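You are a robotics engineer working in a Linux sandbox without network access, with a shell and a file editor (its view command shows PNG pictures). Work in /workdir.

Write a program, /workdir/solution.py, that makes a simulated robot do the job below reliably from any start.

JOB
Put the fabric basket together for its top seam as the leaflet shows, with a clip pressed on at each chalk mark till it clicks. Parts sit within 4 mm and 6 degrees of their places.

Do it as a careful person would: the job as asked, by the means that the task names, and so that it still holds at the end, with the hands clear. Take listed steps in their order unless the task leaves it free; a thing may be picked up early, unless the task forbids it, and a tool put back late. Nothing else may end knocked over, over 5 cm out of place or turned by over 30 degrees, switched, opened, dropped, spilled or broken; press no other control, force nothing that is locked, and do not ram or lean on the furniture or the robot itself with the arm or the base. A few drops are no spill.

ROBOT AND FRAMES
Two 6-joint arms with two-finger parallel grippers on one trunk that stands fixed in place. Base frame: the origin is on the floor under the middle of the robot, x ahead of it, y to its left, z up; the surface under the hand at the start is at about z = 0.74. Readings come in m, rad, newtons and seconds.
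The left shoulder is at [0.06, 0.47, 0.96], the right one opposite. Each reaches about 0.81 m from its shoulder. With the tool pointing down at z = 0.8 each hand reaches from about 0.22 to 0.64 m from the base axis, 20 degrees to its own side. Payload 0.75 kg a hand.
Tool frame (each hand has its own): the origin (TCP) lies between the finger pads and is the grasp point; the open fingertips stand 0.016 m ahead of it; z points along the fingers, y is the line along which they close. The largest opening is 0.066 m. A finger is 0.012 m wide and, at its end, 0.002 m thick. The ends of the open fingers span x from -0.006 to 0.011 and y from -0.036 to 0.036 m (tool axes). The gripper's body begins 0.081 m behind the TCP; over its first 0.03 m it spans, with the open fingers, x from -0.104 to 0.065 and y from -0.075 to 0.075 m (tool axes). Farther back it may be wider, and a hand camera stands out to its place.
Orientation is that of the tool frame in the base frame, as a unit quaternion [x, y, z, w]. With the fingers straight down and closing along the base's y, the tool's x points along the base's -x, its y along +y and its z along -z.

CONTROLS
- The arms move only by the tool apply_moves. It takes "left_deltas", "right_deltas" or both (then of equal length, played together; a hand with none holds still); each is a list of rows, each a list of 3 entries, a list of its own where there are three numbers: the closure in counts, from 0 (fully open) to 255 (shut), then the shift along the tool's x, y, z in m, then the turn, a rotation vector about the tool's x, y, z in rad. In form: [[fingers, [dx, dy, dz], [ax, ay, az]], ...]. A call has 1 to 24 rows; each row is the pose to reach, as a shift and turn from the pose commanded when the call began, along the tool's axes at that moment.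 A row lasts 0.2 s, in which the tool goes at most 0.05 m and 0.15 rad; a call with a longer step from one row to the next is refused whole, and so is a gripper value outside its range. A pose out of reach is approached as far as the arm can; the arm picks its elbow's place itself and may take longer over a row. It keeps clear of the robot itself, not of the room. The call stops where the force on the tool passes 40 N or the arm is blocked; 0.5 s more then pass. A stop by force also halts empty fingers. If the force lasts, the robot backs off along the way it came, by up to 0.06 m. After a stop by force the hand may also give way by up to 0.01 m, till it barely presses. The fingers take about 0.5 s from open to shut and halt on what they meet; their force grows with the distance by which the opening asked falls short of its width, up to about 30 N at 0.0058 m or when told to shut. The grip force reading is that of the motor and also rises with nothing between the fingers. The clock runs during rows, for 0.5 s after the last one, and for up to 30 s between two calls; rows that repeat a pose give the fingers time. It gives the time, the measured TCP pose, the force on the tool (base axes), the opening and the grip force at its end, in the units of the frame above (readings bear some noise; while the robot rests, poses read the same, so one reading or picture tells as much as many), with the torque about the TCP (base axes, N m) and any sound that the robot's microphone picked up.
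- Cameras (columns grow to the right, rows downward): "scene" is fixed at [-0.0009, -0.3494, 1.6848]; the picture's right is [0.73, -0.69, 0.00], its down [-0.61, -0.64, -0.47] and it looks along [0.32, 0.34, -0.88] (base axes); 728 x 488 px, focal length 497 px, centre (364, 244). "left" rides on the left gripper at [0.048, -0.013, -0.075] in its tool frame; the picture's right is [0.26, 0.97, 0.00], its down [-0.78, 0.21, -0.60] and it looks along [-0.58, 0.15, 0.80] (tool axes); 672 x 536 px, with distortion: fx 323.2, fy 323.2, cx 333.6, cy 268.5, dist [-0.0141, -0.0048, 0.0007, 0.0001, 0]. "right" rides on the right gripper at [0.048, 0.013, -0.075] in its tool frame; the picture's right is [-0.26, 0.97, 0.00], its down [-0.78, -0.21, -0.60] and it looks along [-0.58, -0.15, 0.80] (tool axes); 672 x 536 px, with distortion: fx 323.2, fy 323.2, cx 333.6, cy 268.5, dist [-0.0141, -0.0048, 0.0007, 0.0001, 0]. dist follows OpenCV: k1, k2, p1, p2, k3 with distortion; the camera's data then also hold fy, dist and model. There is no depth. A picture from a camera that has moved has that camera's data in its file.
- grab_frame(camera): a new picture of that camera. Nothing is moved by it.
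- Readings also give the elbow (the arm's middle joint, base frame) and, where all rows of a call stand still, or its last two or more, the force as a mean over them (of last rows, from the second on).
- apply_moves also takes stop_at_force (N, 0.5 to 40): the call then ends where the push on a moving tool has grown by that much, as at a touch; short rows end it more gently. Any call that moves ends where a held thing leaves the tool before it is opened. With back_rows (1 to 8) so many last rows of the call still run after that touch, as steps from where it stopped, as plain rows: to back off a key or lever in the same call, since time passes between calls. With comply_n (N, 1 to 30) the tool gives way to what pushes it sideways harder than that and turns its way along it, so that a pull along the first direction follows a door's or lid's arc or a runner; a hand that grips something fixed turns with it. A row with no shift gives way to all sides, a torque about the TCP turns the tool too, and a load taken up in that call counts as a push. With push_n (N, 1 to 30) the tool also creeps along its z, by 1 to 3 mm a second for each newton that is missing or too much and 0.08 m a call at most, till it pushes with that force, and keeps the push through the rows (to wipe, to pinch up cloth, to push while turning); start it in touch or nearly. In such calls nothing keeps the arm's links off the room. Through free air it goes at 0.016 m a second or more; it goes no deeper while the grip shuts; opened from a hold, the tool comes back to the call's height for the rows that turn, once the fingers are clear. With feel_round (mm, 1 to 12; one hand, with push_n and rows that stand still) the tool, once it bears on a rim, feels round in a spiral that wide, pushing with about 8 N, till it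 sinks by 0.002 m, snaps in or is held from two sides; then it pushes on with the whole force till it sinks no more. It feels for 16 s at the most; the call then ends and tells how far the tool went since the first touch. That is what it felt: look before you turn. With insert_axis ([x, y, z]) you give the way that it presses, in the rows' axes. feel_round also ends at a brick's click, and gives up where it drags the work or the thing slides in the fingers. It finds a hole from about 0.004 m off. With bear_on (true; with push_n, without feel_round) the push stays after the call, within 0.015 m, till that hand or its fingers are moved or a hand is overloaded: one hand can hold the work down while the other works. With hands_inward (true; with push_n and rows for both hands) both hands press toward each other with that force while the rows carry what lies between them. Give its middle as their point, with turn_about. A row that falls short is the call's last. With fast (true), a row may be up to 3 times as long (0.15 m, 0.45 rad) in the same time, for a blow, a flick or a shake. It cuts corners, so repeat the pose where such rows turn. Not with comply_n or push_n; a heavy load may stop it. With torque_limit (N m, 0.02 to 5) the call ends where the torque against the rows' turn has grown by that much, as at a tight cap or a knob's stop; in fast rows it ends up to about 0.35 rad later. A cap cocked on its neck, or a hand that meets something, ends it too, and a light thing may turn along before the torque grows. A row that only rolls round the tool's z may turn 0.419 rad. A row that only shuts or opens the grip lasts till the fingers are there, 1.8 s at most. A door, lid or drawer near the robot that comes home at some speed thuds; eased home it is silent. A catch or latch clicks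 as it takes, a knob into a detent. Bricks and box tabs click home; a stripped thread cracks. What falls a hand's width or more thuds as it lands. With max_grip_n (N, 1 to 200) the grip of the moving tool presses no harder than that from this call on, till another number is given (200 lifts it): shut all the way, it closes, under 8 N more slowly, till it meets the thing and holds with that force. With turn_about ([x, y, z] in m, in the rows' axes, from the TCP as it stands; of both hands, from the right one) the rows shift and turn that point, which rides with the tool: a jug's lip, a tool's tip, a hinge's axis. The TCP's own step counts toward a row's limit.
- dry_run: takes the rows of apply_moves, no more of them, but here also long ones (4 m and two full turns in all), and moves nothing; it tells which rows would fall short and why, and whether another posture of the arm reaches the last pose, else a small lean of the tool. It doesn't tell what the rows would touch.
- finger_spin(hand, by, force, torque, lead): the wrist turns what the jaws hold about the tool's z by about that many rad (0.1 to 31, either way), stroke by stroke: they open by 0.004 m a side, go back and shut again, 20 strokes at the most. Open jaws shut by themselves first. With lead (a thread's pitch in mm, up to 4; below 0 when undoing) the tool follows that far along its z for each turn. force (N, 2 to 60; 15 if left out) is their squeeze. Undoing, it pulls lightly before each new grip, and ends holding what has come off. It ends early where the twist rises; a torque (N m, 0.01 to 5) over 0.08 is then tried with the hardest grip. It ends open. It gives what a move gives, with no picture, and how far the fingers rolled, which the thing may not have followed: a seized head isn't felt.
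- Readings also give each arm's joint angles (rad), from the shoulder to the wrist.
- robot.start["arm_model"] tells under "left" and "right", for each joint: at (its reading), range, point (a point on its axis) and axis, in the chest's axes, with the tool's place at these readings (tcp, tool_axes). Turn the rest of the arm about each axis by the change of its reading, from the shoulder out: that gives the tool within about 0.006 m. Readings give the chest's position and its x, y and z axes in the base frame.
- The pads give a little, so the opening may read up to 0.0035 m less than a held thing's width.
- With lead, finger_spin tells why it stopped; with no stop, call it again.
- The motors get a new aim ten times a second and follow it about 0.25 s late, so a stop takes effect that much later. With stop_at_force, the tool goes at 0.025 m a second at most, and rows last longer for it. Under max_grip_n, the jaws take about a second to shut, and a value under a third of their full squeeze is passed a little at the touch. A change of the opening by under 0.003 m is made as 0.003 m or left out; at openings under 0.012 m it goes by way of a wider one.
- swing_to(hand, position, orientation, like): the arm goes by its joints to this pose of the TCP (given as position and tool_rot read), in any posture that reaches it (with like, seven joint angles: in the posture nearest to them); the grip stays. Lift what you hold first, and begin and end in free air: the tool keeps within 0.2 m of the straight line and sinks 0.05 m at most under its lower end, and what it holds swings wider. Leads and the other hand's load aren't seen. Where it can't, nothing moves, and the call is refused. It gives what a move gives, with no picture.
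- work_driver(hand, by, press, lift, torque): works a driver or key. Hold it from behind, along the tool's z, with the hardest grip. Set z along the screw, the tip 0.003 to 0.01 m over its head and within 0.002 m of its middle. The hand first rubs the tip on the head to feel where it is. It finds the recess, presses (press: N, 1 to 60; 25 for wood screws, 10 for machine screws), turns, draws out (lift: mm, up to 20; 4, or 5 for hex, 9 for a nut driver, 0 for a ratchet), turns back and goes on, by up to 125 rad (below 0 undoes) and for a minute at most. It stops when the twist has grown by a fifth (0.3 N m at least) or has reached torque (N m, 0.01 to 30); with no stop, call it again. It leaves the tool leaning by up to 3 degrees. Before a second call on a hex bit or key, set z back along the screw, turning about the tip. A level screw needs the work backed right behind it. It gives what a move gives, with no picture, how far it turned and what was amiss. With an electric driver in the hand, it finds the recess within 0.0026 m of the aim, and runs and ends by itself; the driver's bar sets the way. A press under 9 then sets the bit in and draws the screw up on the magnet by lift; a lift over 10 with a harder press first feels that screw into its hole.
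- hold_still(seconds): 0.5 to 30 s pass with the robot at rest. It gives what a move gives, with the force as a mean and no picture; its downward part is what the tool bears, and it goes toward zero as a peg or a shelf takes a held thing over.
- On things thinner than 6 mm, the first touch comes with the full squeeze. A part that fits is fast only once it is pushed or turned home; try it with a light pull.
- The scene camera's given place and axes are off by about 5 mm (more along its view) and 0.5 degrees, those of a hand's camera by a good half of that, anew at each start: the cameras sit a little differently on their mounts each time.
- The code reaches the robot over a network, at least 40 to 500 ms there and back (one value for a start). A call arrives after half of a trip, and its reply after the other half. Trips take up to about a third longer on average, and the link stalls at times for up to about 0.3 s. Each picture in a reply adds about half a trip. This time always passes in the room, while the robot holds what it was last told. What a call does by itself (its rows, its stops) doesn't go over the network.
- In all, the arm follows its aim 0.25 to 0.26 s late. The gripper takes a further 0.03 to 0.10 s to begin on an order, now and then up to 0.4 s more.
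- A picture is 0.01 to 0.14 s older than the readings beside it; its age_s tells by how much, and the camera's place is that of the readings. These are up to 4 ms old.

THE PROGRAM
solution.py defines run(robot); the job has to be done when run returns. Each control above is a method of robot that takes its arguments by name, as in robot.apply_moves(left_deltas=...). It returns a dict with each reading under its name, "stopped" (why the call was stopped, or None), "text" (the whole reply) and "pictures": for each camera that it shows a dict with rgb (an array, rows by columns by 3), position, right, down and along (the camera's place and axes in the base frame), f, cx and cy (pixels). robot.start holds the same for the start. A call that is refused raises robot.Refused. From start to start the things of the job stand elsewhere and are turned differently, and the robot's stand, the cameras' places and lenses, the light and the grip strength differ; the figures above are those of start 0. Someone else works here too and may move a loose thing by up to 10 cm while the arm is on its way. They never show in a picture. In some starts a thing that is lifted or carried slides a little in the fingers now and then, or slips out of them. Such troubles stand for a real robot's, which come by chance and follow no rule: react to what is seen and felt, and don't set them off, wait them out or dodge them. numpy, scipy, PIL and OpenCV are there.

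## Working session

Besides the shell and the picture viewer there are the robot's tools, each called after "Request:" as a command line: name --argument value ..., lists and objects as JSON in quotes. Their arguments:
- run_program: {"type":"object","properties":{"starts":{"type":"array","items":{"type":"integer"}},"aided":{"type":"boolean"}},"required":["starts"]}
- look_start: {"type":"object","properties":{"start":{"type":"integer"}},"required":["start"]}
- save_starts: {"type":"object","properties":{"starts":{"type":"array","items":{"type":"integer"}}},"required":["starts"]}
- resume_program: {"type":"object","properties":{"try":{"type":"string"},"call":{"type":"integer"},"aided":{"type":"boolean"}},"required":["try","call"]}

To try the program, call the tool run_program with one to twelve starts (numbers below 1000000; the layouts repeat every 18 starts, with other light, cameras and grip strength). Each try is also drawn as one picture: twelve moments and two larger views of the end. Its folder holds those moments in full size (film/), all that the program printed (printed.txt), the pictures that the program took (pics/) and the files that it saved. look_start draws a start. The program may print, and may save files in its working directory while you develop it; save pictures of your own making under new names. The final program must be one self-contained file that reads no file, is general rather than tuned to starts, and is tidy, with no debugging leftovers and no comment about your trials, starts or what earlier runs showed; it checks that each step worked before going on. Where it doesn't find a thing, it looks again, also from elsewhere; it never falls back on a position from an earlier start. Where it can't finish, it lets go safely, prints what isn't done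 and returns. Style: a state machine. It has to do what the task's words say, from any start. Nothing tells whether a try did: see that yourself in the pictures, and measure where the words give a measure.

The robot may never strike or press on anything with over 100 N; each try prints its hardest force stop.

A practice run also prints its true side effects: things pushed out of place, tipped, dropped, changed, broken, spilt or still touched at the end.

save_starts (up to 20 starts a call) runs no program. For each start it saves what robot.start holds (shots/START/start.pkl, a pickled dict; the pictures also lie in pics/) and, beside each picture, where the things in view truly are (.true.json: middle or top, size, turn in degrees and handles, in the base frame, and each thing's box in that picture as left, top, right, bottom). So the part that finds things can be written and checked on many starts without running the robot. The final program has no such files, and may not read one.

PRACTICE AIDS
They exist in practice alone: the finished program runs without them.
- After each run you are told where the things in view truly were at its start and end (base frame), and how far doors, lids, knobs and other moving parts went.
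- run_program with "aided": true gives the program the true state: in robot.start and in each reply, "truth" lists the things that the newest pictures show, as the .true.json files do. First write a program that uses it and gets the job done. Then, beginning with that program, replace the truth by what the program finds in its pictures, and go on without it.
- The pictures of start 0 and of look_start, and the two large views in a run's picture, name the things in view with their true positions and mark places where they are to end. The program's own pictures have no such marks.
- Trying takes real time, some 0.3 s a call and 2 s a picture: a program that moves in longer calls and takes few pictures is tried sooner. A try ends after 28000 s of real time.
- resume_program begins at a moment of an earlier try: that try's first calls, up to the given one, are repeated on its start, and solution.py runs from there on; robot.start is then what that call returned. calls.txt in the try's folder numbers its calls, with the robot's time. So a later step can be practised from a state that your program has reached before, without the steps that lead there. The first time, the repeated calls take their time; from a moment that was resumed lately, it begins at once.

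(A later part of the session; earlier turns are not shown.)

```bash
cd /workdir && ls && wc -l src/*.py && cat src/g_job.py
```

```text
dev
pics
runs
shots
solution.py
src
start0
v
    85 src/a_geom.py
   404 src/b_vision.py
   150 src/c_models.py
   102 src/d_hand.py
   288 src/e_arm.py
   105 src/f_clips.py
   840 src/g_job.py
  1974 total


# ---------------------------------------------------------------- the job

PARKED = {'left': Pose([0.26, 0.42, 1.02], DOWN), 'right': Pose([0.28, -0.40, 1.02], DOWN)}
HALF_TURN = flat(0, 0, 0, np.pi)
FLIPS = (Pose(), HALF_TURN)
AJAR = 0.026
SHEET_PLAY = (0.002, 0.0004, 0.025, 0.008)


class Part:
    """A big thing that is searched by its colour: its model, outer size, level and the least share of a good fit."""

    def __init__(self, name, model, colour, size, level, need):
        self.name, self.model, self.colour, self.size, self.level, self.need = name, model, colour, size, level, need


SHELL_PART = Part('shell', SHELL, 'deep red', (0.19, 0.14, 0.1), TABLE, 0.72)
LINED_PART = Part('shell', LINED, 'deep red', (0.19, 0.14, 0.1), TABLE, 0.6)
BASKET_PART = Part('shell', BASKET, 'deep red', (0.19, 0.14, 0.1), TABLE, 0.6)
LINING_PART = Part('lining', LINING, 'stripes', (0.18, 0.13, 0.096), MAT, 0.72)
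PAD_PART = Part('pad', PAD, 'deep red', (0.167, 0.117, 0.004), MAT, 0.75)
RACK_PART = Part('rack', RACK, 'felt', (0.28, 0.28, 0.008), TABLE, 0.58)


def pinch(point, yaw, tilt):
    """A tool pose on an upright wall that runs along yaw; the camera is ahead and the fingers lean ahead by tilt."""
    return Pose(point, rz(yaw) @ ry(-tilt) @ rz(np.pi) @ DOWN)


def wall_grips(half_x, half_y, z, tilts, ways=(90, -90), from_corner=1.0):
    """Grips on a box's walls, in their middle or at some distance from the corner ahead."""
    walls = zip(rad([0, 180, 90, 270]), (half_x, half_x, half_y, half_y), (half_y, half_y, half_x, half_x))
    return [pinch(rz(a) @ [r, np.sign(b) * max(0, half - from_corner), z], a + b, rad(t))
            for (a, r, half), t, b in product(walls, tilts, rad(ways))]


def upright(pose, level=None):
    return flat(*pose.p[:2], pose.p[2] if level is None else level, pose.yaw)


class Insert:
    """The lining or the pad: its grips, its level at home, and the shell before and after it went in.

    tops are points on it to push on; slack is how far too high they may seem.
    """

    def __init__(self, part, grips, home, before, after, tops, slack):
        self.name, self.part, self.grips, self.home, self.before, self.after = part.name, part, grips, home, before, after
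        self.tops, self.slack = np.array(tops), slack


class Sheet:
    """A stiffener or handle: where it waits in the rack, and its wall and final level in the basket."""

    def __init__(self, name, model, length, height, slot, along, wall, level):
        self.name, self.model, self.length, self.height, self.wall, self.level = name, model, length, height, wall, level
        self.in_rack = flat(slot / 1000, along, 0.008, np.pi / 2)
        self.home = wall.shifted(0, 0, level)
        self.corner = Pose([length / 2, 0, 0])


def inserts():
    lining_grips = wall_grips(0.0873, 0.0623, 0.088, (0, 12, -12, 24, -24, 35), (-90,), 0.033)
    tab_grips = [pinch([0, 0, 0.03], a, rad(t)) for t in (0, 10, -10, 20, -20, 28, -28) for a in (0, np.pi)]
    ways = np.array([[1, 0, 0], [-1, 0, 0], [0, 1, 0], [0, -1, 0]])
    return [Insert(LINING_PART, lining_grips, 0.004, SHELL_PART, LINED_PART, ways * [0.087, 0.062, 0] + 0.096 * UP, 0.0035),
            Insert(PAD_PART, tab_grips, 0.007, LINED_PART, BASKET_PART, ways * [0.045, 0.025, 0] + 0.004 * UP, 0.006)]


def sheets():
    long_walls = [flat(0, s * 0.06525, 0) for s in (1, -1)]
    short_walls = [flat(s * 0.09025, 0, 0, np.pi / 2) for s in (1, -1)]
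    return ([Sheet('long stiffener', LONG_CARD, 0.154, 0.092, x, 0.062, w, 0.004) for x, w in zip(SLOTS[1:], long_walls)]
            + [Sheet('short stiffener', SHORT_CARD, 0.104, 0.058, x, -0.09, w, 0.004) for x, w in zip(SLOTS[1:], short_walls)]
            + [Sheet('handle', HANDLE, 0.104, 0.104, SLOTS[0], y, w, 0.062) for y, w in zip((-0.072, 0.072), short_walls)])


class Scene:
    """What is known of the things on the table, and what is still to be done."""

    def __init__(self):
        self.place = {'shell': flat(0.45, 0.05, TABLE), 'lining': flat(0.5, 0.38, MAT),
                      'pad': flat(0.38, 0.38, MAT), 'rack': flat(0.44, -0.23, TABLE)}
        self.inserts, self.sheets = inserts(), sheets()
        self.seats = [flat(x / 1000, s * 0.0655, RIM - 0.019) for s in (-1, 1) for x in MARKS]
        self.fitted, self.spots, self.arms = [], [], []
        self.surveyed = self.on_bench = False

    @property
    def basket(self):
        return self.inserts[0].before if self.inserts else BASKET_PART

    def fittings(self, basket):
        return [(model, basket * pose) for model, pose in self.fitted]

    def waiting(self):
        return [(sheet.model, self.place['rack'] * sheet.in_rack) for sheet in self.sheets]

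    def obstacles(self, arm, but=None):
        """The things that an arm has to keep clear of, without its load and the clip at the spot `but`."""
        rack, basket = self.place['rack'], self.place['shell']
        things = [(RACK, rack), (MAT_BULK, flat(0.45, 0.38, TABLE)), (BASE_PLATE, flat(0, 0, TABLE))]
        if arm.load not in (None, CLIP):
            things.append((STREWN_BULK, rack))
        things += [(HAND_BULK, other.now) for other in self.arms if other is not arm]
        things += self.waiting()[arm.load in (LONG_CARD, SHORT_CARD, HANDLE):]
        things += [(SPOT_BULK, flat(*p[:2], TABLE)) for p in self.spots if p is not but]
        if not self.surveyed:
            return things + [(MAT_BULK, flat(0.45, y, TABLE + 0.01)) for y in (-0.3, 0.05)]
        if arm.load is not BASKET:
            bulks = {HANDLE: HANDLE_BULK, CLIP: CLIP_BULK}
            things += [(BASKET_BULK, basket)] + [(bulks[m], pose) for m, pose in self.fittings(basket) if m in bulks]
        return things + [(SIDE_WALL, flat(*rack.p))]

    def undone(self):
        return [x.name for x in self.inserts + self.sheets] + ['clip'] * len(self.seats)


class Job:
    """The states of the job are the methods that return the name of the next state."""

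    def __init__(self, robot):
        self.scene = Scene()
        self.left, self.right = self.scene.arms = [Arm(robot, side, self.scene) for side in ('left', 'right')]
        self.place = self.scene.place
        self.source = self.target = self.bench = self.planned = self.hold = self.failed = None
        self.setbacks = self.effort = 0
        self.astray = False

    # ------------------------------------------------------------ finding and grasping

    def locate(self, arm, part, distance=0.25, swing=0, slant=25):
        """Fits a standing part where it was last seen; else searches around, also from other sides."""
        guess = upright(self.place[part.name], part.level)
        spread = (0.01, 0.01, 0.004, 0.015, 0.015, 0.06) if len(arm.sightings) > 2 else (0.02, 0.02, 0.015, 0.05, 0.05, 0.1)
        aim, far = guess.p, distance

        def fit_from(pose):
            others = self.scene.fittings(pose) if part is BASKET_PART else []
            others += [(a.load, a.now * a.held) for a in self.scene.arms if a.load]
            return fit_outline(shot, part.model, pose, spread, (25, 12, 5), others)

        for attempt in range(8):
            shot = arm.look_at(aim * [1, 1, 0] + [0, 0, part.level + part.size[2] / 2], far, swing, slant)
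            fit = fit_from(guess)
            if fit.share < part.need or fit.count <= 90:
                starts = [p * flat(0, 0, 0, a) for p in search_box([shot], part.colour, part.size, part.level, aim, 0.22)
                          for a in (0, -0.15, 0.15)]
                period = np.pi / 2 if part is RACK_PART else np.pi
                starts = [flat(*p.p, guess.yaw + wrap(p.yaw - guess.yaw, period)) for p in starts]
                fit = max((fit_from(p) for p in starts), key=lambda f: f.share * (f.count > 90))
            log('  locate', part.name, attempt, f'{fit.share:.2f}', fit.count, pp(fit.pose))  #D
            draw(shot, [fit], part.name)  #D
            if fit.share >= part.need and fit.count > 90:
                guess, self.place[part.name] = upright(fit.pose, part.level), upright(fit.pose)
                if far == distance and np.linalg.norm((guess.p - aim)[:2]) < 0.04:
                    return shot, fit.pose
                aim, far = guess.p, distance
            else:
                swing += (50, -100)[attempt % 2]
                aim, far = guess.p + 0.08 * (attempt > 1) * rz(2.1 * attempt)[0], 0.38
        raise Setback(f'the {part.name} is not found')

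    def calibrate(self, arm, part, views):
        """Learns the arm's joint offsets from several views of one part."""
        name = len(arm.sightings)
        for distance, swing, slant in views:
            before = self.place[part.name]
            shot, pose = self.locate(arm, part, distance, swing, slant)
            if pose.apart(before)[0] > (0.012 if len(arm.sightings) > 2 else 0.035):
                name = len(arm.sightings)
            pose = arm.learn(shot, pose, part.level, part.size[2], name)
            self.place[part.name] = upright(pose, part.level)
            log('  learn', pp(pose), np.degrees(arm.offset))  #D

    def grasp(self, arm, model, pose, hold, thickness, rise=0.03):
        """Closes the open hand on a part and checks the opening."""
        arm.arrive(pose * hold, rise=rise)
        self.source = arm.goal
        arm.fingers(0)
        arm.load, arm.held = model, arm.now.inv() * pose
        log('  grasp', pv(hold), pv(arm.held * hold), arm.gap)  #D
        if not max(0.0006, thickness - 0.0035) < arm.gap < thickness + 0.002:
            arm.fingers(0.035)
            raise Setback('the grip has missed')

    def pick_up(self, arm, part, pose, hold, thickness):
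        """Goes over a big part, looks whether it still stands there and lifts it."""
        arm.fingers(0.036)
        arm.travel(arm.raised(pose * hold, (pose * hold).p[2] + 0.055))
        shot = arm.look()
        fit = fit_outline(shot, part.model, pose, (0.003, 0.003, 0.002, 0.008, 0.008, 0.02), (12, 5), pivot=hold.p)
        log('  before', f'{fit.share:.2f}', fit.count, pv(pose.inv() * fit.pose))  #D
        draw(shot, [fit], 'before')  #D
        if fit.share < 0.5:
            raise Setback(f'the {part.name} is no longer there')
        self.grasp(arm, part.model, upright(fit.pose).shifted(fit.pose(hold.p) - upright(fit.pose)(hold.p)), hold, thickness)
        arm.rise(0.03)

    def see_held(self, arm, shot, play, plain=True):
        """Refits the held part, and tells by how much it has swung in the fingers.

        play: how far it may have slid along and across the pads, turned between them and leant against them.
        plain: the part has to be plain to see; in other pictures a weak fit is passed over.
        """
        others = [(self.scene.basket.model, self.place['shell'])] * (arm.load is not BASKET)

        def fit_with(wider, swing, reaches):
            spread = np.array([wider * play[0], play[1], wider * play[0], play[3], wider * play[2], play[3]])
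            axes = arm.held.R.T ** 2
            return fit_outline(shot, arm.load, arm.now * Pose([0, 0, 0], ry(swing)) * arm.held,
                               np.r_[axes @ spread[:3], axes @ spread[3:]], reaches, others, pivot=arm.held.inv().p)

        fit = fit_with(1, 0, (14, 6))
        if fit.share < 0.72:
            wide = max((fit_with(3, swing, (30, 12, 5)) for swing in np.arange(-3, 4) * 0.09), key=Fit.merit)
            fit = wide if wide.share > 0.75 and wide.merit() > fit.merit() + 12 else fit
        log('  in hand', f'{fit.share:.2f}', fit.count, pv((arm.now * arm.held).inv() * fit.pose))  #D
        draw(shot, [fit, Fit(self.place['shell'])], 'held')  #D
        if not plain and fit.share < 0.75:
            return 0.0
        if fit.share < 0.55:
            raise Setback('the part does not hang in the hand as it should')
        swing = fit.pose.apart(arm.now * arm.held)[1]
        arm.held = arm.now.inv() * fit.pose
        return swing

    def basket_in(self, shot, arm):
        """Refits the basket in a picture from close above it."""
        before = upright(self.place['shell'], TABLE)
        others = self.scene.fittings(before) + ([(arm.load, arm.now * arm.held)] if arm.load else [])
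        fit = max((fit_outline(shot, self.scene.basket.model, before, (far, far, 0.002, 0.008, 0.008, 5 * far), reaches, others)
                   for far, reaches in ((0.0015, (4,)), (0.004, (10, 5)), (0.01, (26, 12, 5)))), key=Fit.merit)
        log('  basket', f'{fit.share:.2f}', fit.count, pv(before.inv() * fit.pose))  #D
        draw(shot, [fit], 'basket')  #D
        if fit.share < 0.4 or fit.count < 15:
            raise Astray('the basket is not where it was')
        self.place['shell'] = fit.pose
        return fit

    def let_sink(self, arm):
        """Lets go of a part that slides home by itself, and feels that it has left the fingers."""
        load, held = arm.load, arm.held
        arm.fingers(AJAR)
        arm.fingers(0)
        if arm.gap > 0.0006:
            arm.load, arm.held = load, held
            raise Blocked('it does not sink in')
        arm.fingers(AJAR)

    def withdraw(self, arm):
        arm.rise(0.05, 0.015)
        arm.fingers(OPEN)

    def park(self, arm):
        if arm.goal.apart(PARKED[arm.side])[0] > 0.02:
            arm.travel(PARKED[arm.side])

    def next_step(self):
        scene, self.setbacks, self.effort, self.failed = self.scene, 0, 0, None
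        if scene.inserts:
            return 'take_insert'
        if not scene.on_bench:
            return 'find_clips'
        return 'take_sheet' if scene.sheets else 'take_clip' if scene.seats else 'finish'

    # ------------------------------------------------------------ states: lining and pad

    def survey(self):
        self.park(self.left)
        self.calibrate(self.right, RACK_PART, ((0.33, -30, 25), (0.3, 50, 30), (0.3, -90, 25), (0.26, -10, 45)))
        self.park(self.right)
        self.calibrate(self.left, SHELL_PART, ((0.3, 0, 30), (0.27, 60, 25), (0.27, -50, 25), (0.24, 20, 45)))
        self.scene.surveyed = True
        return self.next_step()

    def take_insert(self):
        arm, insert, shell = self.left, self.scene.inserts[0], self.place['shell']
        self.park(self.right)
        arm.fingers(OPEN)
        pose = upright(self.locate(arm, insert.part, 0.24)[1])

        def merit(option):
            start, end = pose * option[0], shell * option[1] * option[0]
            room = arm.leeway(start, start.shifted(0, 0, 0.06), end, end.shifted(0, 0, 0.125))
            return min(room, 0.2) - 0.003 * slope(start) + abs(option[0].p[1]) - 10 * (room < 0)

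        hold, self.target = max(((h, f) for h in insert.grips for f in FLIPS), key=merit)
        self.pick_up(arm, insert.part, pose, hold, 0.0025 if insert.part is LINING_PART else 0.004)
< truncated lines 309-573 >
...DLE:
            self.let_sink(arm)
        arm.fingers(AJAR)
        self.withdraw(arm)
        return 'check_sheet'

    def check_sheet(self):
        arm, sheet = self.right, self.scene.sheets[0]
        if sheet.model is HANDLE:
            basket = self.place['shell']
            home = basket * sheet.home
            shot = arm.look_at(home([0, 0, 0.05]), 0.22, 0, 45)
            basket = self.basket_in(shot, arm).pose
            home = basket * sheet.home
            fit = fit_outline(shot, HANDLE, home, (0.002, 0.0005, 0.004, 0.03, 0.05, 0.005), (14, 6), [(BASKET, basket)], pivot=(0, 0, 0.03))
            log('  check', f'{fit.share:.2f}', fit.count, pv(home.inv() * fit.pose))  #D
            draw(shot, [fit], 'check')  #D
            if fit.share < 0.55:
                raise Setback('the handle is not seen in its place')
            tops = np.array([[-0.02, 0, 0.1], [0.02, 0, 0.1]])
            if (fit.pose(tops) - home(tops))[:, 2].max() > 0.0055 + 0.0005 * self.setbacks:
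                self.tamp(arm, fit.pose, home, tops)
                raise Setback('the handle sat too high')
        else: draw(arm.look(), [], 'after')  #D
        tell('stiff', 'handle', 'shell')  #D
        self.scene.fitted.append((sheet.model, sheet.home))
        self.scene.sheets.pop(0)
        self.scene.spots.clear()
        return self.next_step()

    # ------------------------------------------------------------ states: clips

    def see_clips(self, point, distance, swing):
        """Looks at a part of the table and notes the loose clips there."""
        scene, shot = self.scene, self.right.look_at(point, distance, swing, 15)
        fast = np.array([pose(CLIP_MIDDLE) for model, pose in scene.fittings(self.place['shell']) if model is CLIP] + [[0, 0, 0]])
        for spot in green_spots(shot):
            x, y, _ = self.place['rack'].inv()(spot)
            on_rim = np.linalg.norm(np.cross(fast - shot.camera.p, unit(spot - shot.camera.p)), axis=1).min() < 0.022
            if -0.25 < x < 0.17 and -0.43 < y < 0.4 and not on_rim and shot.sample(shot.free, shot.project(spot[None]))[0]:
                if all(np.linalg.norm(spot - p) > 0.018 for p in scene.spots):
                    scene.spots.append(spot)
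        log('  spots', np.round(np.array(scene.spots).reshape(-1, 3)[:, :2] * 1000).tolist())  #D
        draw(shot, [], 'spots')  #D

    def find_clips(self):
        scene, rack = self.scene, self.place['rack']
        self.park(self.left)
        self.right.fingers(OPEN)
        self.locate(self.right, RACK_PART, 0.3)
        scene.spots.clear()
        for x, y in ((-0.05, -0.2), (-0.07, 0.13), (-0.07, -0.05), (-0.1, -0.3), (0.06, 0.2), (0.06, -0.05), (0.0, -0.27)):
            self.see_clips(rack([x, y, 0.02]), 0.28, 40 * (self.setbacks % 3))
            if len(scene.spots) >= len(scene.seats):
                break
        if not scene.spots and scene.on_bench:
            raise Setback('no loose clip is found')
        scene.spots.sort(key=lambda p: np.linalg.norm(p - self.place['shell'].p))
        return 'take_clip' if scene.on_bench else 'choose_bench'

    def way_to(self, tool, obstacles, spare=0.0):
        """The pose, set off to a side if need be, from which the fingers can close on a clip; none without room."""
        if abs(tool.R[2, 1]) > 0.2 or slope(tool) > 56 or self.right.leeway(tool, tool.shifted(0, 0, 0.03)) < 0.03:
            return None
        return next((t for t in (tool * Pose([0, y, 0]) for y in (0, 0.003, -0.003)) if clearance(t, AJAR, obstacles) > spare), None)

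    def seat_for(self, hold, obstacles, spare):
        """The next seat, the way round that suits a grip best; none for a grip that can't press the clip on."""
        if abs(hold.R[1, 1]) < 0.9 or slope(hold) > 28 or not self.scene.on_bench:
            return None
        seats = [self.scene.seats[0] * flip for flip in FLIPS]
        tools = [self.place['shell'] * seat * hold for seat in seats]
        merits = [min(self.right.leeway(tool, tool.shifted(0, 0, 0.045)) / 10, clearance(tool, AJAR, obstacles) - spare) for tool in tools]
        return seats[np.argmax(merits)] if max(merits) > 0 else None

    def free_places(self, near):
        """Places on the table and the rack where a clip can be put down, the best first."""
        rack, basket = self.place['rack'], self.place['shell']
        table = [(x, y, 0) for x in np.arange(-0.15, 0.06, 0.025) for y in (0.185, 0.21, -0.185, -0.22, -0.26, -0.3)]
        lanes = [(x, y, z) for x, z in ((-0.18, 0), (-0.078, 0.008), (-0.02, 0.008)) for y in np.arange(-0.1, 0.13, 0.02)]
        places = [p for p in rack(table + lanes) if all(np.linalg.norm((p - q)[:2]) > 0.04 for q in self.scene.spots if q is not near)
                  and all((np.abs(b.inv()(p)[:2]) > [0.18, 0.11]).any() for b in (basket, self.bench))]
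        return sorted(places, key=lambda p: np.linalg.norm((p - near)[:2]) + 20 * (p[2] - TABLE) + 3 * max(0, rack.p[0] - 0.12 - p[0]))

    def rest_for(self, hold, stage, obstacles, near):
        """A pose in which a clip in this grip can be put down, and from which it can be taken on."""
        attitude, lean = stage
        turns, leeway = [ATTITUDES[attitude] * flip for flip in FLIPS], self.right.leeway
        turns = [t for t in turns if abs((t * hold).R[2, 1]) < 0.2 and slope(t * hold) < 56]
        onward = [g for g in CLIP_GRIPS if abs(slope(g) - lean) < 4 and (lean or abs(g.R[1, 1]) > 0.9)]
        for place in self.free_places(near)[:25] if turns else ():
            poses = [flat(*place, yaw) * t for yaw in rad(np.arange(0, 360, 15)) for t in turns]
            for pose in sorted(poses, key=lambda p: -min(leeway(p * hold), max(leeway(p * g) for g in onward if slope(p * g) < 56)))[:10]:
                if self.way_to(pose * hold, obstacles) and any(self.way_to(pose * g, obstacles) for g in onward):
                    return pose
        return None

    def clip_plan(self, pose, spot):
        """The grip that brings a loose clip nearest to being pressed on, and the pose from which the fingers close."""
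        arm, obstacles = self.right, self.scene.obstacles(self.right, spot)
        for spare in (0, -0.003):
            ways = [(hold, self.way_to(pose * hold, obstacles, spare)) for hold in CLIP_GRIPS]
            plans = sorted(((hold, pose.inv() * way) for hold, way in ways if way), key=lambda plan: (
                max(slope(pose * plan[0]), slope(plan[0]) - 7) + 100 * max(0, 0.15 - arm.leeway(pose * plan[0]))
                + 4000 * plan[0].apart(plan[1])[0]))
            plan = next((p for p in plans if slope(p[0]) < 21 and self.seat_for(p[0], obstacles, 0.003 + 2 * spare)), None)
            for stage in STAGES:
                plan = plan or next((p for p in plans if self.rest_for(p[0], stage, obstacles, spot)), None)
            if plan:
                return plan
        raise Setback('there is no room to take this clip')

    def take_clip(self):
        arm, scene, rack = self.right, self.scene, self.place['rack']
        if not scene.spots:
            return 'find_clips'
        spot = scene.spots[0]
        scene.spots.append(scene.spots.pop(0))
        arm.fingers(OPEN)
        shots = [arm.look_at(spot, 0.15, swing + 30 * (self.setbacks % 3), 45) for swing in (-40, 40)]
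        hiding = [(RACK, rack), (BASKET_BULK, self.place['shell'])]
        clip = match_clip(shots, spot, rack, hiding)
        for shot in shots: draw(shot, [], 'clip')  #D
        log('  clip', clip.attitude, pp(clip.base), f'{clip.share:.2f}')  #D
        if clip.share < 0.6:
            scene.spots.pop()
            raise Setback('there is no clip at this spot')
        spot[:2] = clip.middle[:2]
        hold, way = self.clip_plan(clip.pose, spot)
        log('  grip', pv(way), round(slope(clip.pose * hold)), round(slope(hold)))  #D
        arm.fingers(AJAR)
        arm.travel((clip.pose * way).shifted(0, 0, 0.028))
        shot = arm.look()
        clip = refine_clip(shot, clip, hiding, 0.006, 0)
        log('  before', pp(clip.base), f'{clip.share:.2f}')  #D
        draw(shot, [], 'before')  #D
        if clip.share < 0.55:
            raise Setback('the clip is no longer there')
        width = 0.014 if abs(hold.R[0, 1]) > 0.9 else 0.012 if slope(hold) < 21 else 0.016
        self.grasp(arm, CLIP, clip.pose, way, width, 0.022)
        self.hold = hold * Pose((arm.held * hold).inv().p * [1, 0, 1])
        self.planned, arm.held = hold, self.hold.inv()
        scene.spots.pop()
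        arm.rise(0.028, 0.006)
        return 'press_clip'

    def rest_clip(self):
        """Puts the clip down to grip it anew; at worst where it lay."""
        arm, obstacles = self.right, self.scene.obstacles(self.right)
        rests = (self.rest_for(self.planned, stage, obstacles, self.source.p) for stage in STAGES)
        target = next(filter(None, rests), self.source * arm.held)
        log('  rest', pp(target), round(slope(target * arm.held.inv())))  #D
        arm.travel(target.shifted(0, 0, 0.025) * arm.held.inv())
        arm.arrive(target.shifted(0, 0, 0.005) * arm.held.inv(), arm.held.p, 0.0015)
        arm.line(target.shifted(0, 0, -0.0005) * arm.held.inv(), step=0.0015)
        log('      down', (arm.now.p - arm.goal.p) * 1000, arm.force)  #D
        arm.fingers(0.032)
        self.note_fall(CLIP, target)
        arm.rise(0.035, 0.006)
        return 'take_clip' if self.scene.on_bench else 'choose_bench'

    def press_clip(self):
        """Lines the clip up over its mark and presses till it clicks; a grip that doesn't serve is changed first."""
        arm, scene = self.right, self.scene
        seat = self.seat_for(arm.held.inv(), scene.obstacles(arm), -0.006)
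        if not seat or self.failed == 'press_clip' and self.setbacks % 2 == 0:
            self.failed = None
            return 'rest_clip'

        def tool(height):
            return (self.place['shell'] * seat).shifted(0, 0, height) * arm.held.inv()

        arm.travel(tool(0.043))
        for _ in range(5):
            shot = arm.look()
            fit = held_clip(shot, arm.now, self.hold.inv())
            log('  in hand', f'{fit.share:.2f}', fit.count, pv(self.hold * arm.now.inv() * fit.pose), 'tilt', round(np.degrees(fit.pose.tilt)), true_clip(fit.pose))  #D
            if fit.share < 0.5:
                draw(shot, [fit], 'lost')  #D
                raise Setback('the clip does not sit in the hand as it should')
            arm.held = arm.now.inv() * fit.pose
            basket = self.basket_in(shot, arm)
            draw(shot, [fit, basket], 'over')  #D
            miss = (self.place['shell'] * seat).inv() * arm.now * arm.held
            log('   miss', pv(miss))  #D
            if (np.abs(miss.p - [0, 0, 0.023]) < [0.0013, 0.001, 0.003]).all() and miss.apart(Pose())[1] < 0.04:
                break
            if miss.tilt > 0.25:
                return 'rest_clip'
            arm.arrive(tool(0.023), arm.held.p, 0.0008)
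        else:
            raise Setback('the clip does not come over its mark')
        arm.heard = ''
        arm.sink(tool(0.012), step=0.003)
        arm.line(tool(-0.001), step=0.003)
        log('      down', (arm.now.p - arm.goal.p) * 1000, arm.force)  #D
        for force in (14, 21, 27):
            arm.press(0.6 * force, 0.85 * force, force, force)
            log('      press', force, (arm.now.p - arm.goal.p) * 1000, arm.force, arm.heard)  #D
            if 'snap' in arm.heard:
                break
        arm.press(0.5 * force, 0.2 * force, 0)
        if 'snap' not in arm.heard:
            raise Setback('the clip has not clicked')
        scene.fitted.append((CLIP, scene.seats.pop(0)))
        arm.fingers(AJAR)
        arm.rise(0.035)
        return self.next_step()

    # ------------------------------------------------------------ states: setbacks and the end

    def recover(self):
        """Backs off and notes where a lost part fell; then the failed step is tried again, from its pick if need be."""
        for arm in self.scene.arms:
            if arm.load and not arm.holding:
                self.note_fall(arm.load, arm.now * arm.held)
            if not arm.holding:
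                arm.fingers(max(AJAR, arm.gap))
            if arm.goal.p[2] < 1.0:
                arm.rise(0.03)
        if not any(arm.holding for arm in self.scene.arms) and self.failed in LOST:
            return LOST[self.failed]
        self.failed = AGAIN.get(self.failed, self.failed)
        return 'find_basket' if self.failed in NEEDS_BASKET and (self.astray or self.setbacks % 3 == 0) else self.failed

    def note_fall(self, model, pose):
        if model is CLIP:
            self.scene.spots.insert(0, np.r_[pose(CLIP_MIDDLE)[:2], TABLE + 0.021])
        for part in (LINING_PART, PAD_PART, BASKET_PART):
            if model is part.model:
                self.place[part.name] = upright(pose, part.level)

    def find_basket(self):
        self.park(self.left)
        self.locate(self.right, self.scene.basket, 0.3)
        if self.left.holding:
            self.park(self.right)
        return self.failed

    def finish(self):
        for arm in self.scene.arms:
            arm.fingers(OPEN)
            self.park(arm)
        tell('clip', 'shell')  #D

    def give_up(self):
        """Puts back what a hand still holds, and gets the hands clear."""
        print('Not done:', ', '.join(self.scene.undone()) or 'parking the hands')
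        for arm in self.scene.arms:
            with suppress(Setback):
                if arm.holding:
                    arm.travel(arm.raised(self.source, self.source.p[2] + 0.04))
                    arm.line(self.source, step=0.004, stop_at_force=12)
            with suppress(Setback):
                arm.fingers(max(AJAR, arm.gap))
                self.withdraw(arm)
                self.park(arm)

    def advance(self, state):
        """Runs a state, and gives the next one."""
        self.effort += 1
        try:
            return getattr(self, state if self.setbacks < 9 and self.effort < 60 else 'give_up')()
        except Setback as trouble:
            print(f'Setback in {state}: {trouble}')
            log(f'SETBACK in {state}: {trouble}')  #D
            self.setbacks, self.astray = self.setbacks + 1, isinstance(trouble, Astray)
            if state not in ('recover', 'find_basket'):
                self.failed = state
            return 'recover'


AGAIN = {'lower_lining': 'put_insert', 'lower_pad': 'put_insert', 'lower_sheet': 'put_sheet'}
LOST = {'put_insert': 'take_insert', 'lower_lining': 'check_insert', 'lower_pad': 'check_insert', 'put_basket': 'take_basket',
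        'put_sheet': 'take_sheet', 'lower_sheet': 'check_sheet', 'rest_clip': 'take_clip',
        'press_clip': 'take_clip'}
NEEDS_BASKET = ('put_insert', 'put_sheet', 'check_sheet', 'press_clip')


def run(robot):
    job, state = Job(robot), 'survey'
    job, state = dev_job(robot)  #D
    while state:
        checkpoint(job, state)  #D
        state = job.advance(state)
```

```bash
cd /workdir && sed -n 305,580p src/g_job.py
```

```text
    def see_mouth(self, shot):
        """Refits the shell under the held lining, starting from places at which more of its rim would show."""
        before, lining = upright(self.place['shell'], TABLE), [(LINING, self.left.now * self.left.held)]
        outward = np.sign(before.inv()(shot.camera.p)) * [1, 1, 0]
        fit = max((fit_outline(shot, MOUTH, before * Pose(far * outward), (0.008, 0.008, 0.002, 0.008, 0.008, 0.03), reaches, lining, before)
                   for far, reaches in ((0, (5,)), (0.004, (12, 5)), (0.008, (30, 12, 5)))), key=Fit.merit)
        log('  mouth', f'{fit.share:.2f}', fit.count, pv(before.inv() * fit.pose))  #D
        draw(shot, [fit], 'basket')  #D
        if fit.share < 0.75 or fit.count < 30:
            raise Astray('the shell is not where it was')
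        self.place['shell'] = fit.pose

    def put_insert(self):
        """Lines the part up over the shell, by the hand's camera."""
        arm, lining = self.left, self.scene.inserts[0].part is LINING_PART
        aside = (self.place['shell'] * self.target).R @ (np.sign((arm.held.inv() * arm.mount).p) * [-0.012, -0.012, 0])
        arm.travel(self.over_shell(0.125).shifted(aside * lining), 0.025)
        shot = arm.look()
        self.see_held(arm, shot, (0.002, 0.0006, 0.02, 0.015))
        if lining:
            self.see_mouth(shot)
        for _ in range(4):
            arm.arrive(self.over_shell(0.109), arm.held.p)
            shot = arm.look()
            if lining:
                self.see_held(arm, shot, (0.001, 0.0004, 0.01, 0.01), False)
                self.see_mouth(shot)
            else:
                self.basket_in(shot, arm)
            miss = (self.place['shell'] * self.target).inv() * arm.now * arm.held
            log('   miss', pv(miss), (self.place['shell'] * self.target).R @ miss.p * 1000)  #D
            tell('shell', 'lining', 'pad')  #D
            if np.abs(miss.p[:2]).max() < 0.0015 and miss.apart(Pose())[1] < 0.014:
                break
        return 'lower_lining' if lining else 'lower_pad'

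    def lower_lining(self):
        """Once it is in the shell's mouth, the lining is held loosely, so that it can't jam."""
        arm = self.left
        arm.sink(self.over_shell(0.087))
        arm.sink(self.over_shell(0.072), step=0.003)
        arm.squeeze(2)
        with suppress(Blocked):
            arm.sink(self.over_shell(self.lowest(self.over_shell, np.arange(0.006, 0.1, 0.001))), step=0.005, stop_at_force=14)
        arm.fingers(AJAR)
        self.withdraw(arm)
        return 'check_insert'

    def lower_pad(self):
        """The pad goes in by one corner, which slides up to the walls; then it is set level and lowered."""
        arm = self.left
        corner = max((np.array([x, y, 0]) for x, y in product((-0.0835, 0.0835), (-0.0585, 0.0585))),
                     key=lambda c: arm.leeway(self.over_shell(0.106, c, 0.004, 1)))
        arm.sink(self.over_shell(0.107, corner, 0.004, 1), self.over_shell(0.091, corner, 0.004, 1), step=0.003)
        arm.sink(self.over_shell(0.09, corner, -0.0025, 1), self.over_shell(0.087, corner, -0.0025), self.over_shell(0.077), step=0.003)
        arm.sink(self.over_shell(self.lowest(self.over_shell, np.arange(0.009, 0.1, 0.001))), step=0.005, stop_at_force=14)
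        arm.fingers(AJAR)
        arm.line(arm.raised(arm.goal, TABLE + 0.15), step=0.015)
        arm.fingers(OPEN)
        return 'check_insert'

    def tamp(self, arm, pose, home, points):
        """Pushes the highest of some points on a part down to its place at home, with the shut fingers."""
        point = max(points, key=lambda p: pose(p)[2] - home(p)[2])
        obstacles = [(SHELL_BULK, self.place['shell']), (SIDE_WALL, flat(*self.place['rack'].p))]
        tools = [pinch(home(point), home.yaw + rad(a), rad(t)) * Pose(-FINGERTIP) for t in (0, 15, -15) for a in (45, 135, 225, 315)]
        tool = max(tools, key=lambda t: min(arm.leeway(t, t.shifted(0, 0, 0.1)) / 50, clearance(t, 0, obstacles) + 0.004, 0.003))
        arm.fingers(0)
        arm.travel(arm.raised(tool, max(tool.p[2] + pose(point)[2] - home(point)[2], TABLE + RIM + 0.016) + 0.02))
        with suppress(Blocked):
            arm.line(tool, step=0.004, stop_at_force=12)
        arm.line(arm.raised(arm.goal, max(arm.goal.p[2] + 0.03, TABLE + 0.15)), step=0.015)
        arm.fingers(OPEN)

    def check_insert(self):
        arm, insert = self.left, self.scene.inserts[0]
        shot, shell = self.locate(arm, insert.after, 0.24, 40 * (self.setbacks % 3), 15)
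        home = shell.shifted(0, 0, insert.home)
        fit = max((fit_outline(shot, insert.part.model, home.shifted(0, 0, z), (0.002, 0.002, 0.005, lean, lean, 0.02), reaches,
                               [(insert.before.model, shell)])
                   for z, lean, reaches in [(0, 0.03, (10, 5))] + [(z, 0.1, (24, 10, 5)) for z in np.arange(0.01, 0.1, 0.015)]), key=Fit.merit)
        log('  check', f'{fit.share:.2f}', fit.count, pv(home.inv() * fit.pose))  #D
        draw(shot, [fit], 'check')  #D
        tell('shell', 'lining', 'pad')  #D
        if fit.share < 0.6:
            raise Setback(f'the {insert.name} is not seen in the shell')
        if (fit.pose(insert.tops) - home(insert.tops))[:, 2].max() > insert.slack + 0.0005 * self.setbacks:
            self.tamp(arm, fit.pose, home, insert.tops)
            raise Setback(f'the {insert.name} sat too high')
        self.scene.inserts.pop(0)
        return self.next_step()

    # ------------------------------------------------------------ states: the basket goes beside the rack

    def choose_bench(self):
        """Picks a place beside the rack from which all sheets are in reach; clips that lie there are moved first."""
        rack = self.place['rack']
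        xs = np.arange(max(0.42, rack.p[0] - 0.07), 0.515, 0.005)
        benches = [flat(x, rack.p[1] - 0.262, TABLE) for x in xs]

        def in_way(bench):
            return [p for p in self.scene.spots if (np.abs(bench.inv()(p)[:2]) < [0.17, 0.097]).all()]

        def serves(bench):
            return all(self.sheet_plans(sheet, rack * sheet.in_rack, bench, 0.02) for sheet in self.scene.sheets)

        self.bench = next(filter(serves, sorted(benches, key=lambda b: len(in_way(b)) + abs(b.p[0] - 0.45))), benches[0])
        blocking = in_way(self.bench)
        log('  bench', pp(self.bench), np.array(blocking) * 1000)  #D
        self.scene.spots.sort(key=lambda p: not any(p is b for b in blocking))
        return 'take_clip' if blocking else 'take_basket'

    def take_basket(self):
        arm = self.right
        arm.fingers(OPEN)
        basket = upright(self.locate(arm, BASKET_PART, 0.25, slant=40)[1])
        wall = [(SIDE_WALL, flat(*self.place['rack'].p))]

        def merit(option):
            start, end = basket * option[0], self.bench * option[1] * option[0]
            room = arm.leeway(start, start.shifted(0, 0, 0.06), end, end.shifted(0, 0, 0.135))
            return min(room, 0.2) - 0.003 * slope(start) - 10 * (room < 0 or clearance(end, 0.04, wall) < 0.01)

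        grips = wall_grips(0.0905, 0.0655, 0.09, (0, 12, -12, 20, -20, 28, -28, 35, -35, 42, -42))
        hold, self.target = max(((h, f) for h in grips for f in FLIPS), key=merit)
        self.pick_up(arm, BASKET_PART, basket, hold, 0.009)
        return 'put_basket'

    def put_basket(self):
        arm, target = self.right, self.bench * self.target
        arm.travel(target.shifted(0, 0, 0.03) * arm.held.inv(), 0.025)
        self.see_held(arm, arm.look(), (0.003, 0.002, 0.05, 0.008), False)
        arm.line(target.shifted(0, 0, -0.002) * arm.held.inv(), step=0.004)
        arm.fingers(0.036)
        self.withdraw(arm)
        self.place['shell'] = upright(target, TABLE) * (HALF_TURN if target.R[0, 0] < 0 else Pose())
        self.scene.on_bench = True
        self.calibrate(arm, BASKET_PART, ((0.24, 0, 25), (0.22, 80, 25), (0.22, -80, 25)))
        return self.next_step()

    # ------------------------------------------------------------ states: stiffeners and handles

    def sheet_plans(self, sheet, pose, basket, leeway):
        """Grips from which the camera sees the sheet's leading corner, each with its way round in the wall; the best first."""
        arm, options = self.right, []
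        obstacles = [(SIDE_WALL, flat(*self.place['rack'].p))]
        for tilt, extra in product((0, 10, 20, 28, 35), (0, 0.0008)):
            lead = 0.036 + (0.0018 + extra) * tilt * (sheet.height + 0.085) / 0.177
            along = max(sheet.length / 2 - lead, -0.022 if sheet.model is HANDLE else 0.02 - sheet.length / 2)
            hold = pinch([along, 0, sheet.height - 0.003 - 10 * along ** 2 * (sheet.model is HANDLE)], 0, rad(tilt))
            for start, wall in product((pose, pose * HALF_TURN), (sheet.wall, sheet.wall * HALF_TURN)):
                end = basket * wall * Pose([0, 0, RIM]) * hold
                room = arm.leeway(start * hold, (start * hold).shifted(0, 0, 0.035),
                                  end.shifted(0, 0, 0.03), end.shifted(0, 0, max(0.02 - sheet.height, sheet.level - RIM)))
                if room > leeway and clearance(end, AJAR, obstacles) > 0:
                    options.append((min(room, 0.18) - (0.003 + extra) * tilt, start, hold, wall))
        return [option[1:] for option in sorted(options, key=lambda option: -option[0])]

    def take_sheet(self):
        arm, sheet = self.right, self.scene.sheets[0]
        arm.fingers(OPEN)
        if self.setbacks:
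            self.locate(arm, RACK_PART, 0.3)
        shot = arm.look_at((self.place['rack'] * sheet.in_rack)([0, 0, 0.6 * sheet.height]), 0.23, 20 * (self.setbacks % 3), 35)
        rack = fit_outline(shot, RACK, self.place['rack'], (0.004, 0.004, 0.002, 0.006, 0.006, 0.02), (12, 5), self.scene.waiting())
        log('  rack', f'{rack.share:.2f}', rack.count, pv(self.place['rack'].inv() * rack.pose))  #D
        self.place['rack'] = upright(rack.pose, TABLE)
        slot = rack.pose * sheet.in_rack
        fit = fit_outline(shot, sheet.model, slot, (0.006, 0.001, 0.001, 0.03, 0.005, 0.006), (16, 6),
                          self.scene.waiting()[1:] + [(RACK, rack.pose)], pivot=(0, 0, 0.01))
        log('  sheet', f'{fit.share:.2f}', fit.count, pv(slot.inv() * fit.pose))  #D
        draw(shot, [rack, fit], 'sheet')  #D
        if rack.share < 0.45 or fit.share < 0.45:
            raise Setback(f'the {sheet.name} is not in its slot')
        pose = upright(slot * Pose(slot.inv()(fit.pose([0, 0, 0.01])) * [1, 0.5, 0]))
        plans = self.sheet_plans(sheet, pose, self.place['shell'], -0.04)
        if not plans:
            raise Blocked(f'the {sheet.name} is out of reach')
        pose, hold, self.target = plans[0]
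        arm.fingers(0.03)
        arm.travel(arm.raised(pose * hold, (pose * hold).p[2] + 0.04))
        self.grasp(arm, sheet.model, pose, hold, 0.002)
        got = arm.held.inv()
        arm.held = Pose(got.p * [1, 0, 1], ry(turn_of(got.R @ hold.R.T)[1]) @ hold.R).inv()
        arm.rise(0.035, 0.006)
        log('      lifted', (arm.now.p - arm.goal.p) * 1000, arm.force)  #D
        return 'put_sheet'

    def see_gap(self, shot):
        """Refits the basket to the part of its rim where the held sheet's leading corner goes."""
        arm, sheet = self.right, self.scene.sheets[0]
        spot = self.target([sheet.length / 2 - 0.0006 * slope(arm.held), 0, RIM])
        fit = match_rim(shot, self.place['shell'], spot, [(arm.load, arm.now * arm.held)])
        log('  gap', f'{fit.share:.2f}', fit.count, self.target.R.T @ (self.place['shell'].inv() * fit.pose).p * 1000)  #D
        draw(shot, [Fit(arm.now * arm.held), fit], 'over')  #D
        if fit.share > 0.6 and fit.count > 12:
            self.place['shell'] = fit.pose

    def over_gap(self, ahead, height, out=0.0, lift=0.01, sway=0.0):
        """The tool pose that has the held sheet's leading corner at a place over its gap, and its other end lifted."""
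        sheet = self.scene.sheets[0]
        out += (0, 0, 0.0008, -0.0008)[self.setbacks % 4]
        corner = Pose([sheet.length / 2 + ahead, out, RIM + height], rz(sway) @ ry(lift / sheet.length))
        return self.place['shell'] * self.target * corner * sheet.corner.inv() * self.right.held.inv()

    def off_gap(self):
        """How far the held sheet's leading corner lies to the side of where it should."""
        arm, corner = self.right, (self.right.held * self.scene.sheets[0].corner).p
        off = (self.over_gap(0, 0)(corner) - arm.now(corner)) @ (self.place['shell'] * self.target).R
        log('   miss', off * 1000)  #D
        return abs(off[1])

    def put_sheet(self):
        """Lines the tilted sheet's leading corner up over its gap."""
        arm, sheet = self.right, self.scene.sheets[0]

        def arrive(*where):
            across = np.diag([0.3, 1, 0.3]) @ (self.place['shell'] * self.target).R.T
            arm.arrive(self.over_gap(*where), (arm.held * sheet.corner).p, 0.0004, across, 0.018, 4)
            return arm.look()

        arm.travel(self.over_gap(-0.003, 0.02, 0.04 * np.sign(self.target.inv().p[1])), 0.03)
        shot = arm.look()
        self.basket_in(shot, arm)
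        self.see_held(arm, shot, SHEET_PLAY)
        shot = arrive(-0.003, 0.007, 0.011)
        self.see_held(arm, shot, SHEET_PLAY, False)
        self.see_gap(shot)
        for _ in range(3):
            self.see_gap(arrive(-0.003, 0.003))
            if self.off_gap() < 0.0006:
                break
        return 'lower_sheet'

    def lower_sheet(self):
        """The sheet goes in by its leading corner, slides up to the rib there, and is set level.

        A handle sways meanwhile, so that its second leg finds the gap.
        """
        arm, sheet = self.right, self.scene.sheets[0]
        arm.sink(arm.goal.shifted(0, 0, -0.008), step=0.0015)
        arm.line(self.over_gap(0.0015, -0.006), step=0.0015)
        if sheet.model is HANDLE:
            arm.line(*(self.over_gap(0.0015, -0.0065 - 0.0004 * i, sway=0.03 * np.sin(i * np.pi / 6)) for i in range(1, 25)))
        arm.sink(self.over_gap(0.0015, -0.02), step=0.0015)
        shot = arm.look()
        self.see_gap(shot)
        if self.see_held(arm, shot, SHEET_PLAY, False) > rad(2) or self.off_gap() > 0.003:
            raise Blocked(f'the {sheet.name} has missed its gap')
        depth = self.lowest(lambda d: self.over_gap(0, -d, lift=0), np.arange(RIM - sheet.level - 0.002, 0, -0.001))
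        arm.sink(self.over_gap(0, -0.022, lift=0), self.over_gap(0, -depth, lift=0), step=0.004, stop_at_force=14)
        if sheet.model is not HANDLE:
            self.let_sink(arm)
        arm.fingers(AJAR)
        self.withdraw(arm)
        return 'check_sheet'

    def check_sheet(self):
        arm, sheet = self.right, self.scene.sheets[0]
        if sheet.model is HANDLE:
            basket = self.place['shell']
            home = basket * sheet.home
            shot = arm.look_at(home([0, 0, 0.05]), 0.22, 0, 45)
            basket = self.basket_in(shot, arm).pose
            home = basket * sheet.home
            fit = fit_outline(shot, HANDLE, home, (0.002, 0.0005, 0.004, 0.03, 0.05, 0.005), (14, 6), [(BASKET, basket)], pivot=(0, 0, 0.03))
            log('  check', f'{fit.share:.2f}', fit.count, pv(home.inv() * fit.pose))  #D
            draw(shot, [fit], 'check')  #D
            if fit.share < 0.55:
                raise Setback('the handle is not seen in its place')
            tops = np.array([[-0.02, 0, 0.1], [0.02, 0, 0.1]])
            if (fit.pose(tops) - home(tops))[:, 2].max() > 0.0055 + 0.0005 * self.setbacks:
                self.tamp(arm, fit.pose, home, tops)
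                raise Setback('the handle sat too high')
        else: draw(arm.look(), [], 'after')  #D
        tell('stiff', 'handle', 'shell')  #D
```

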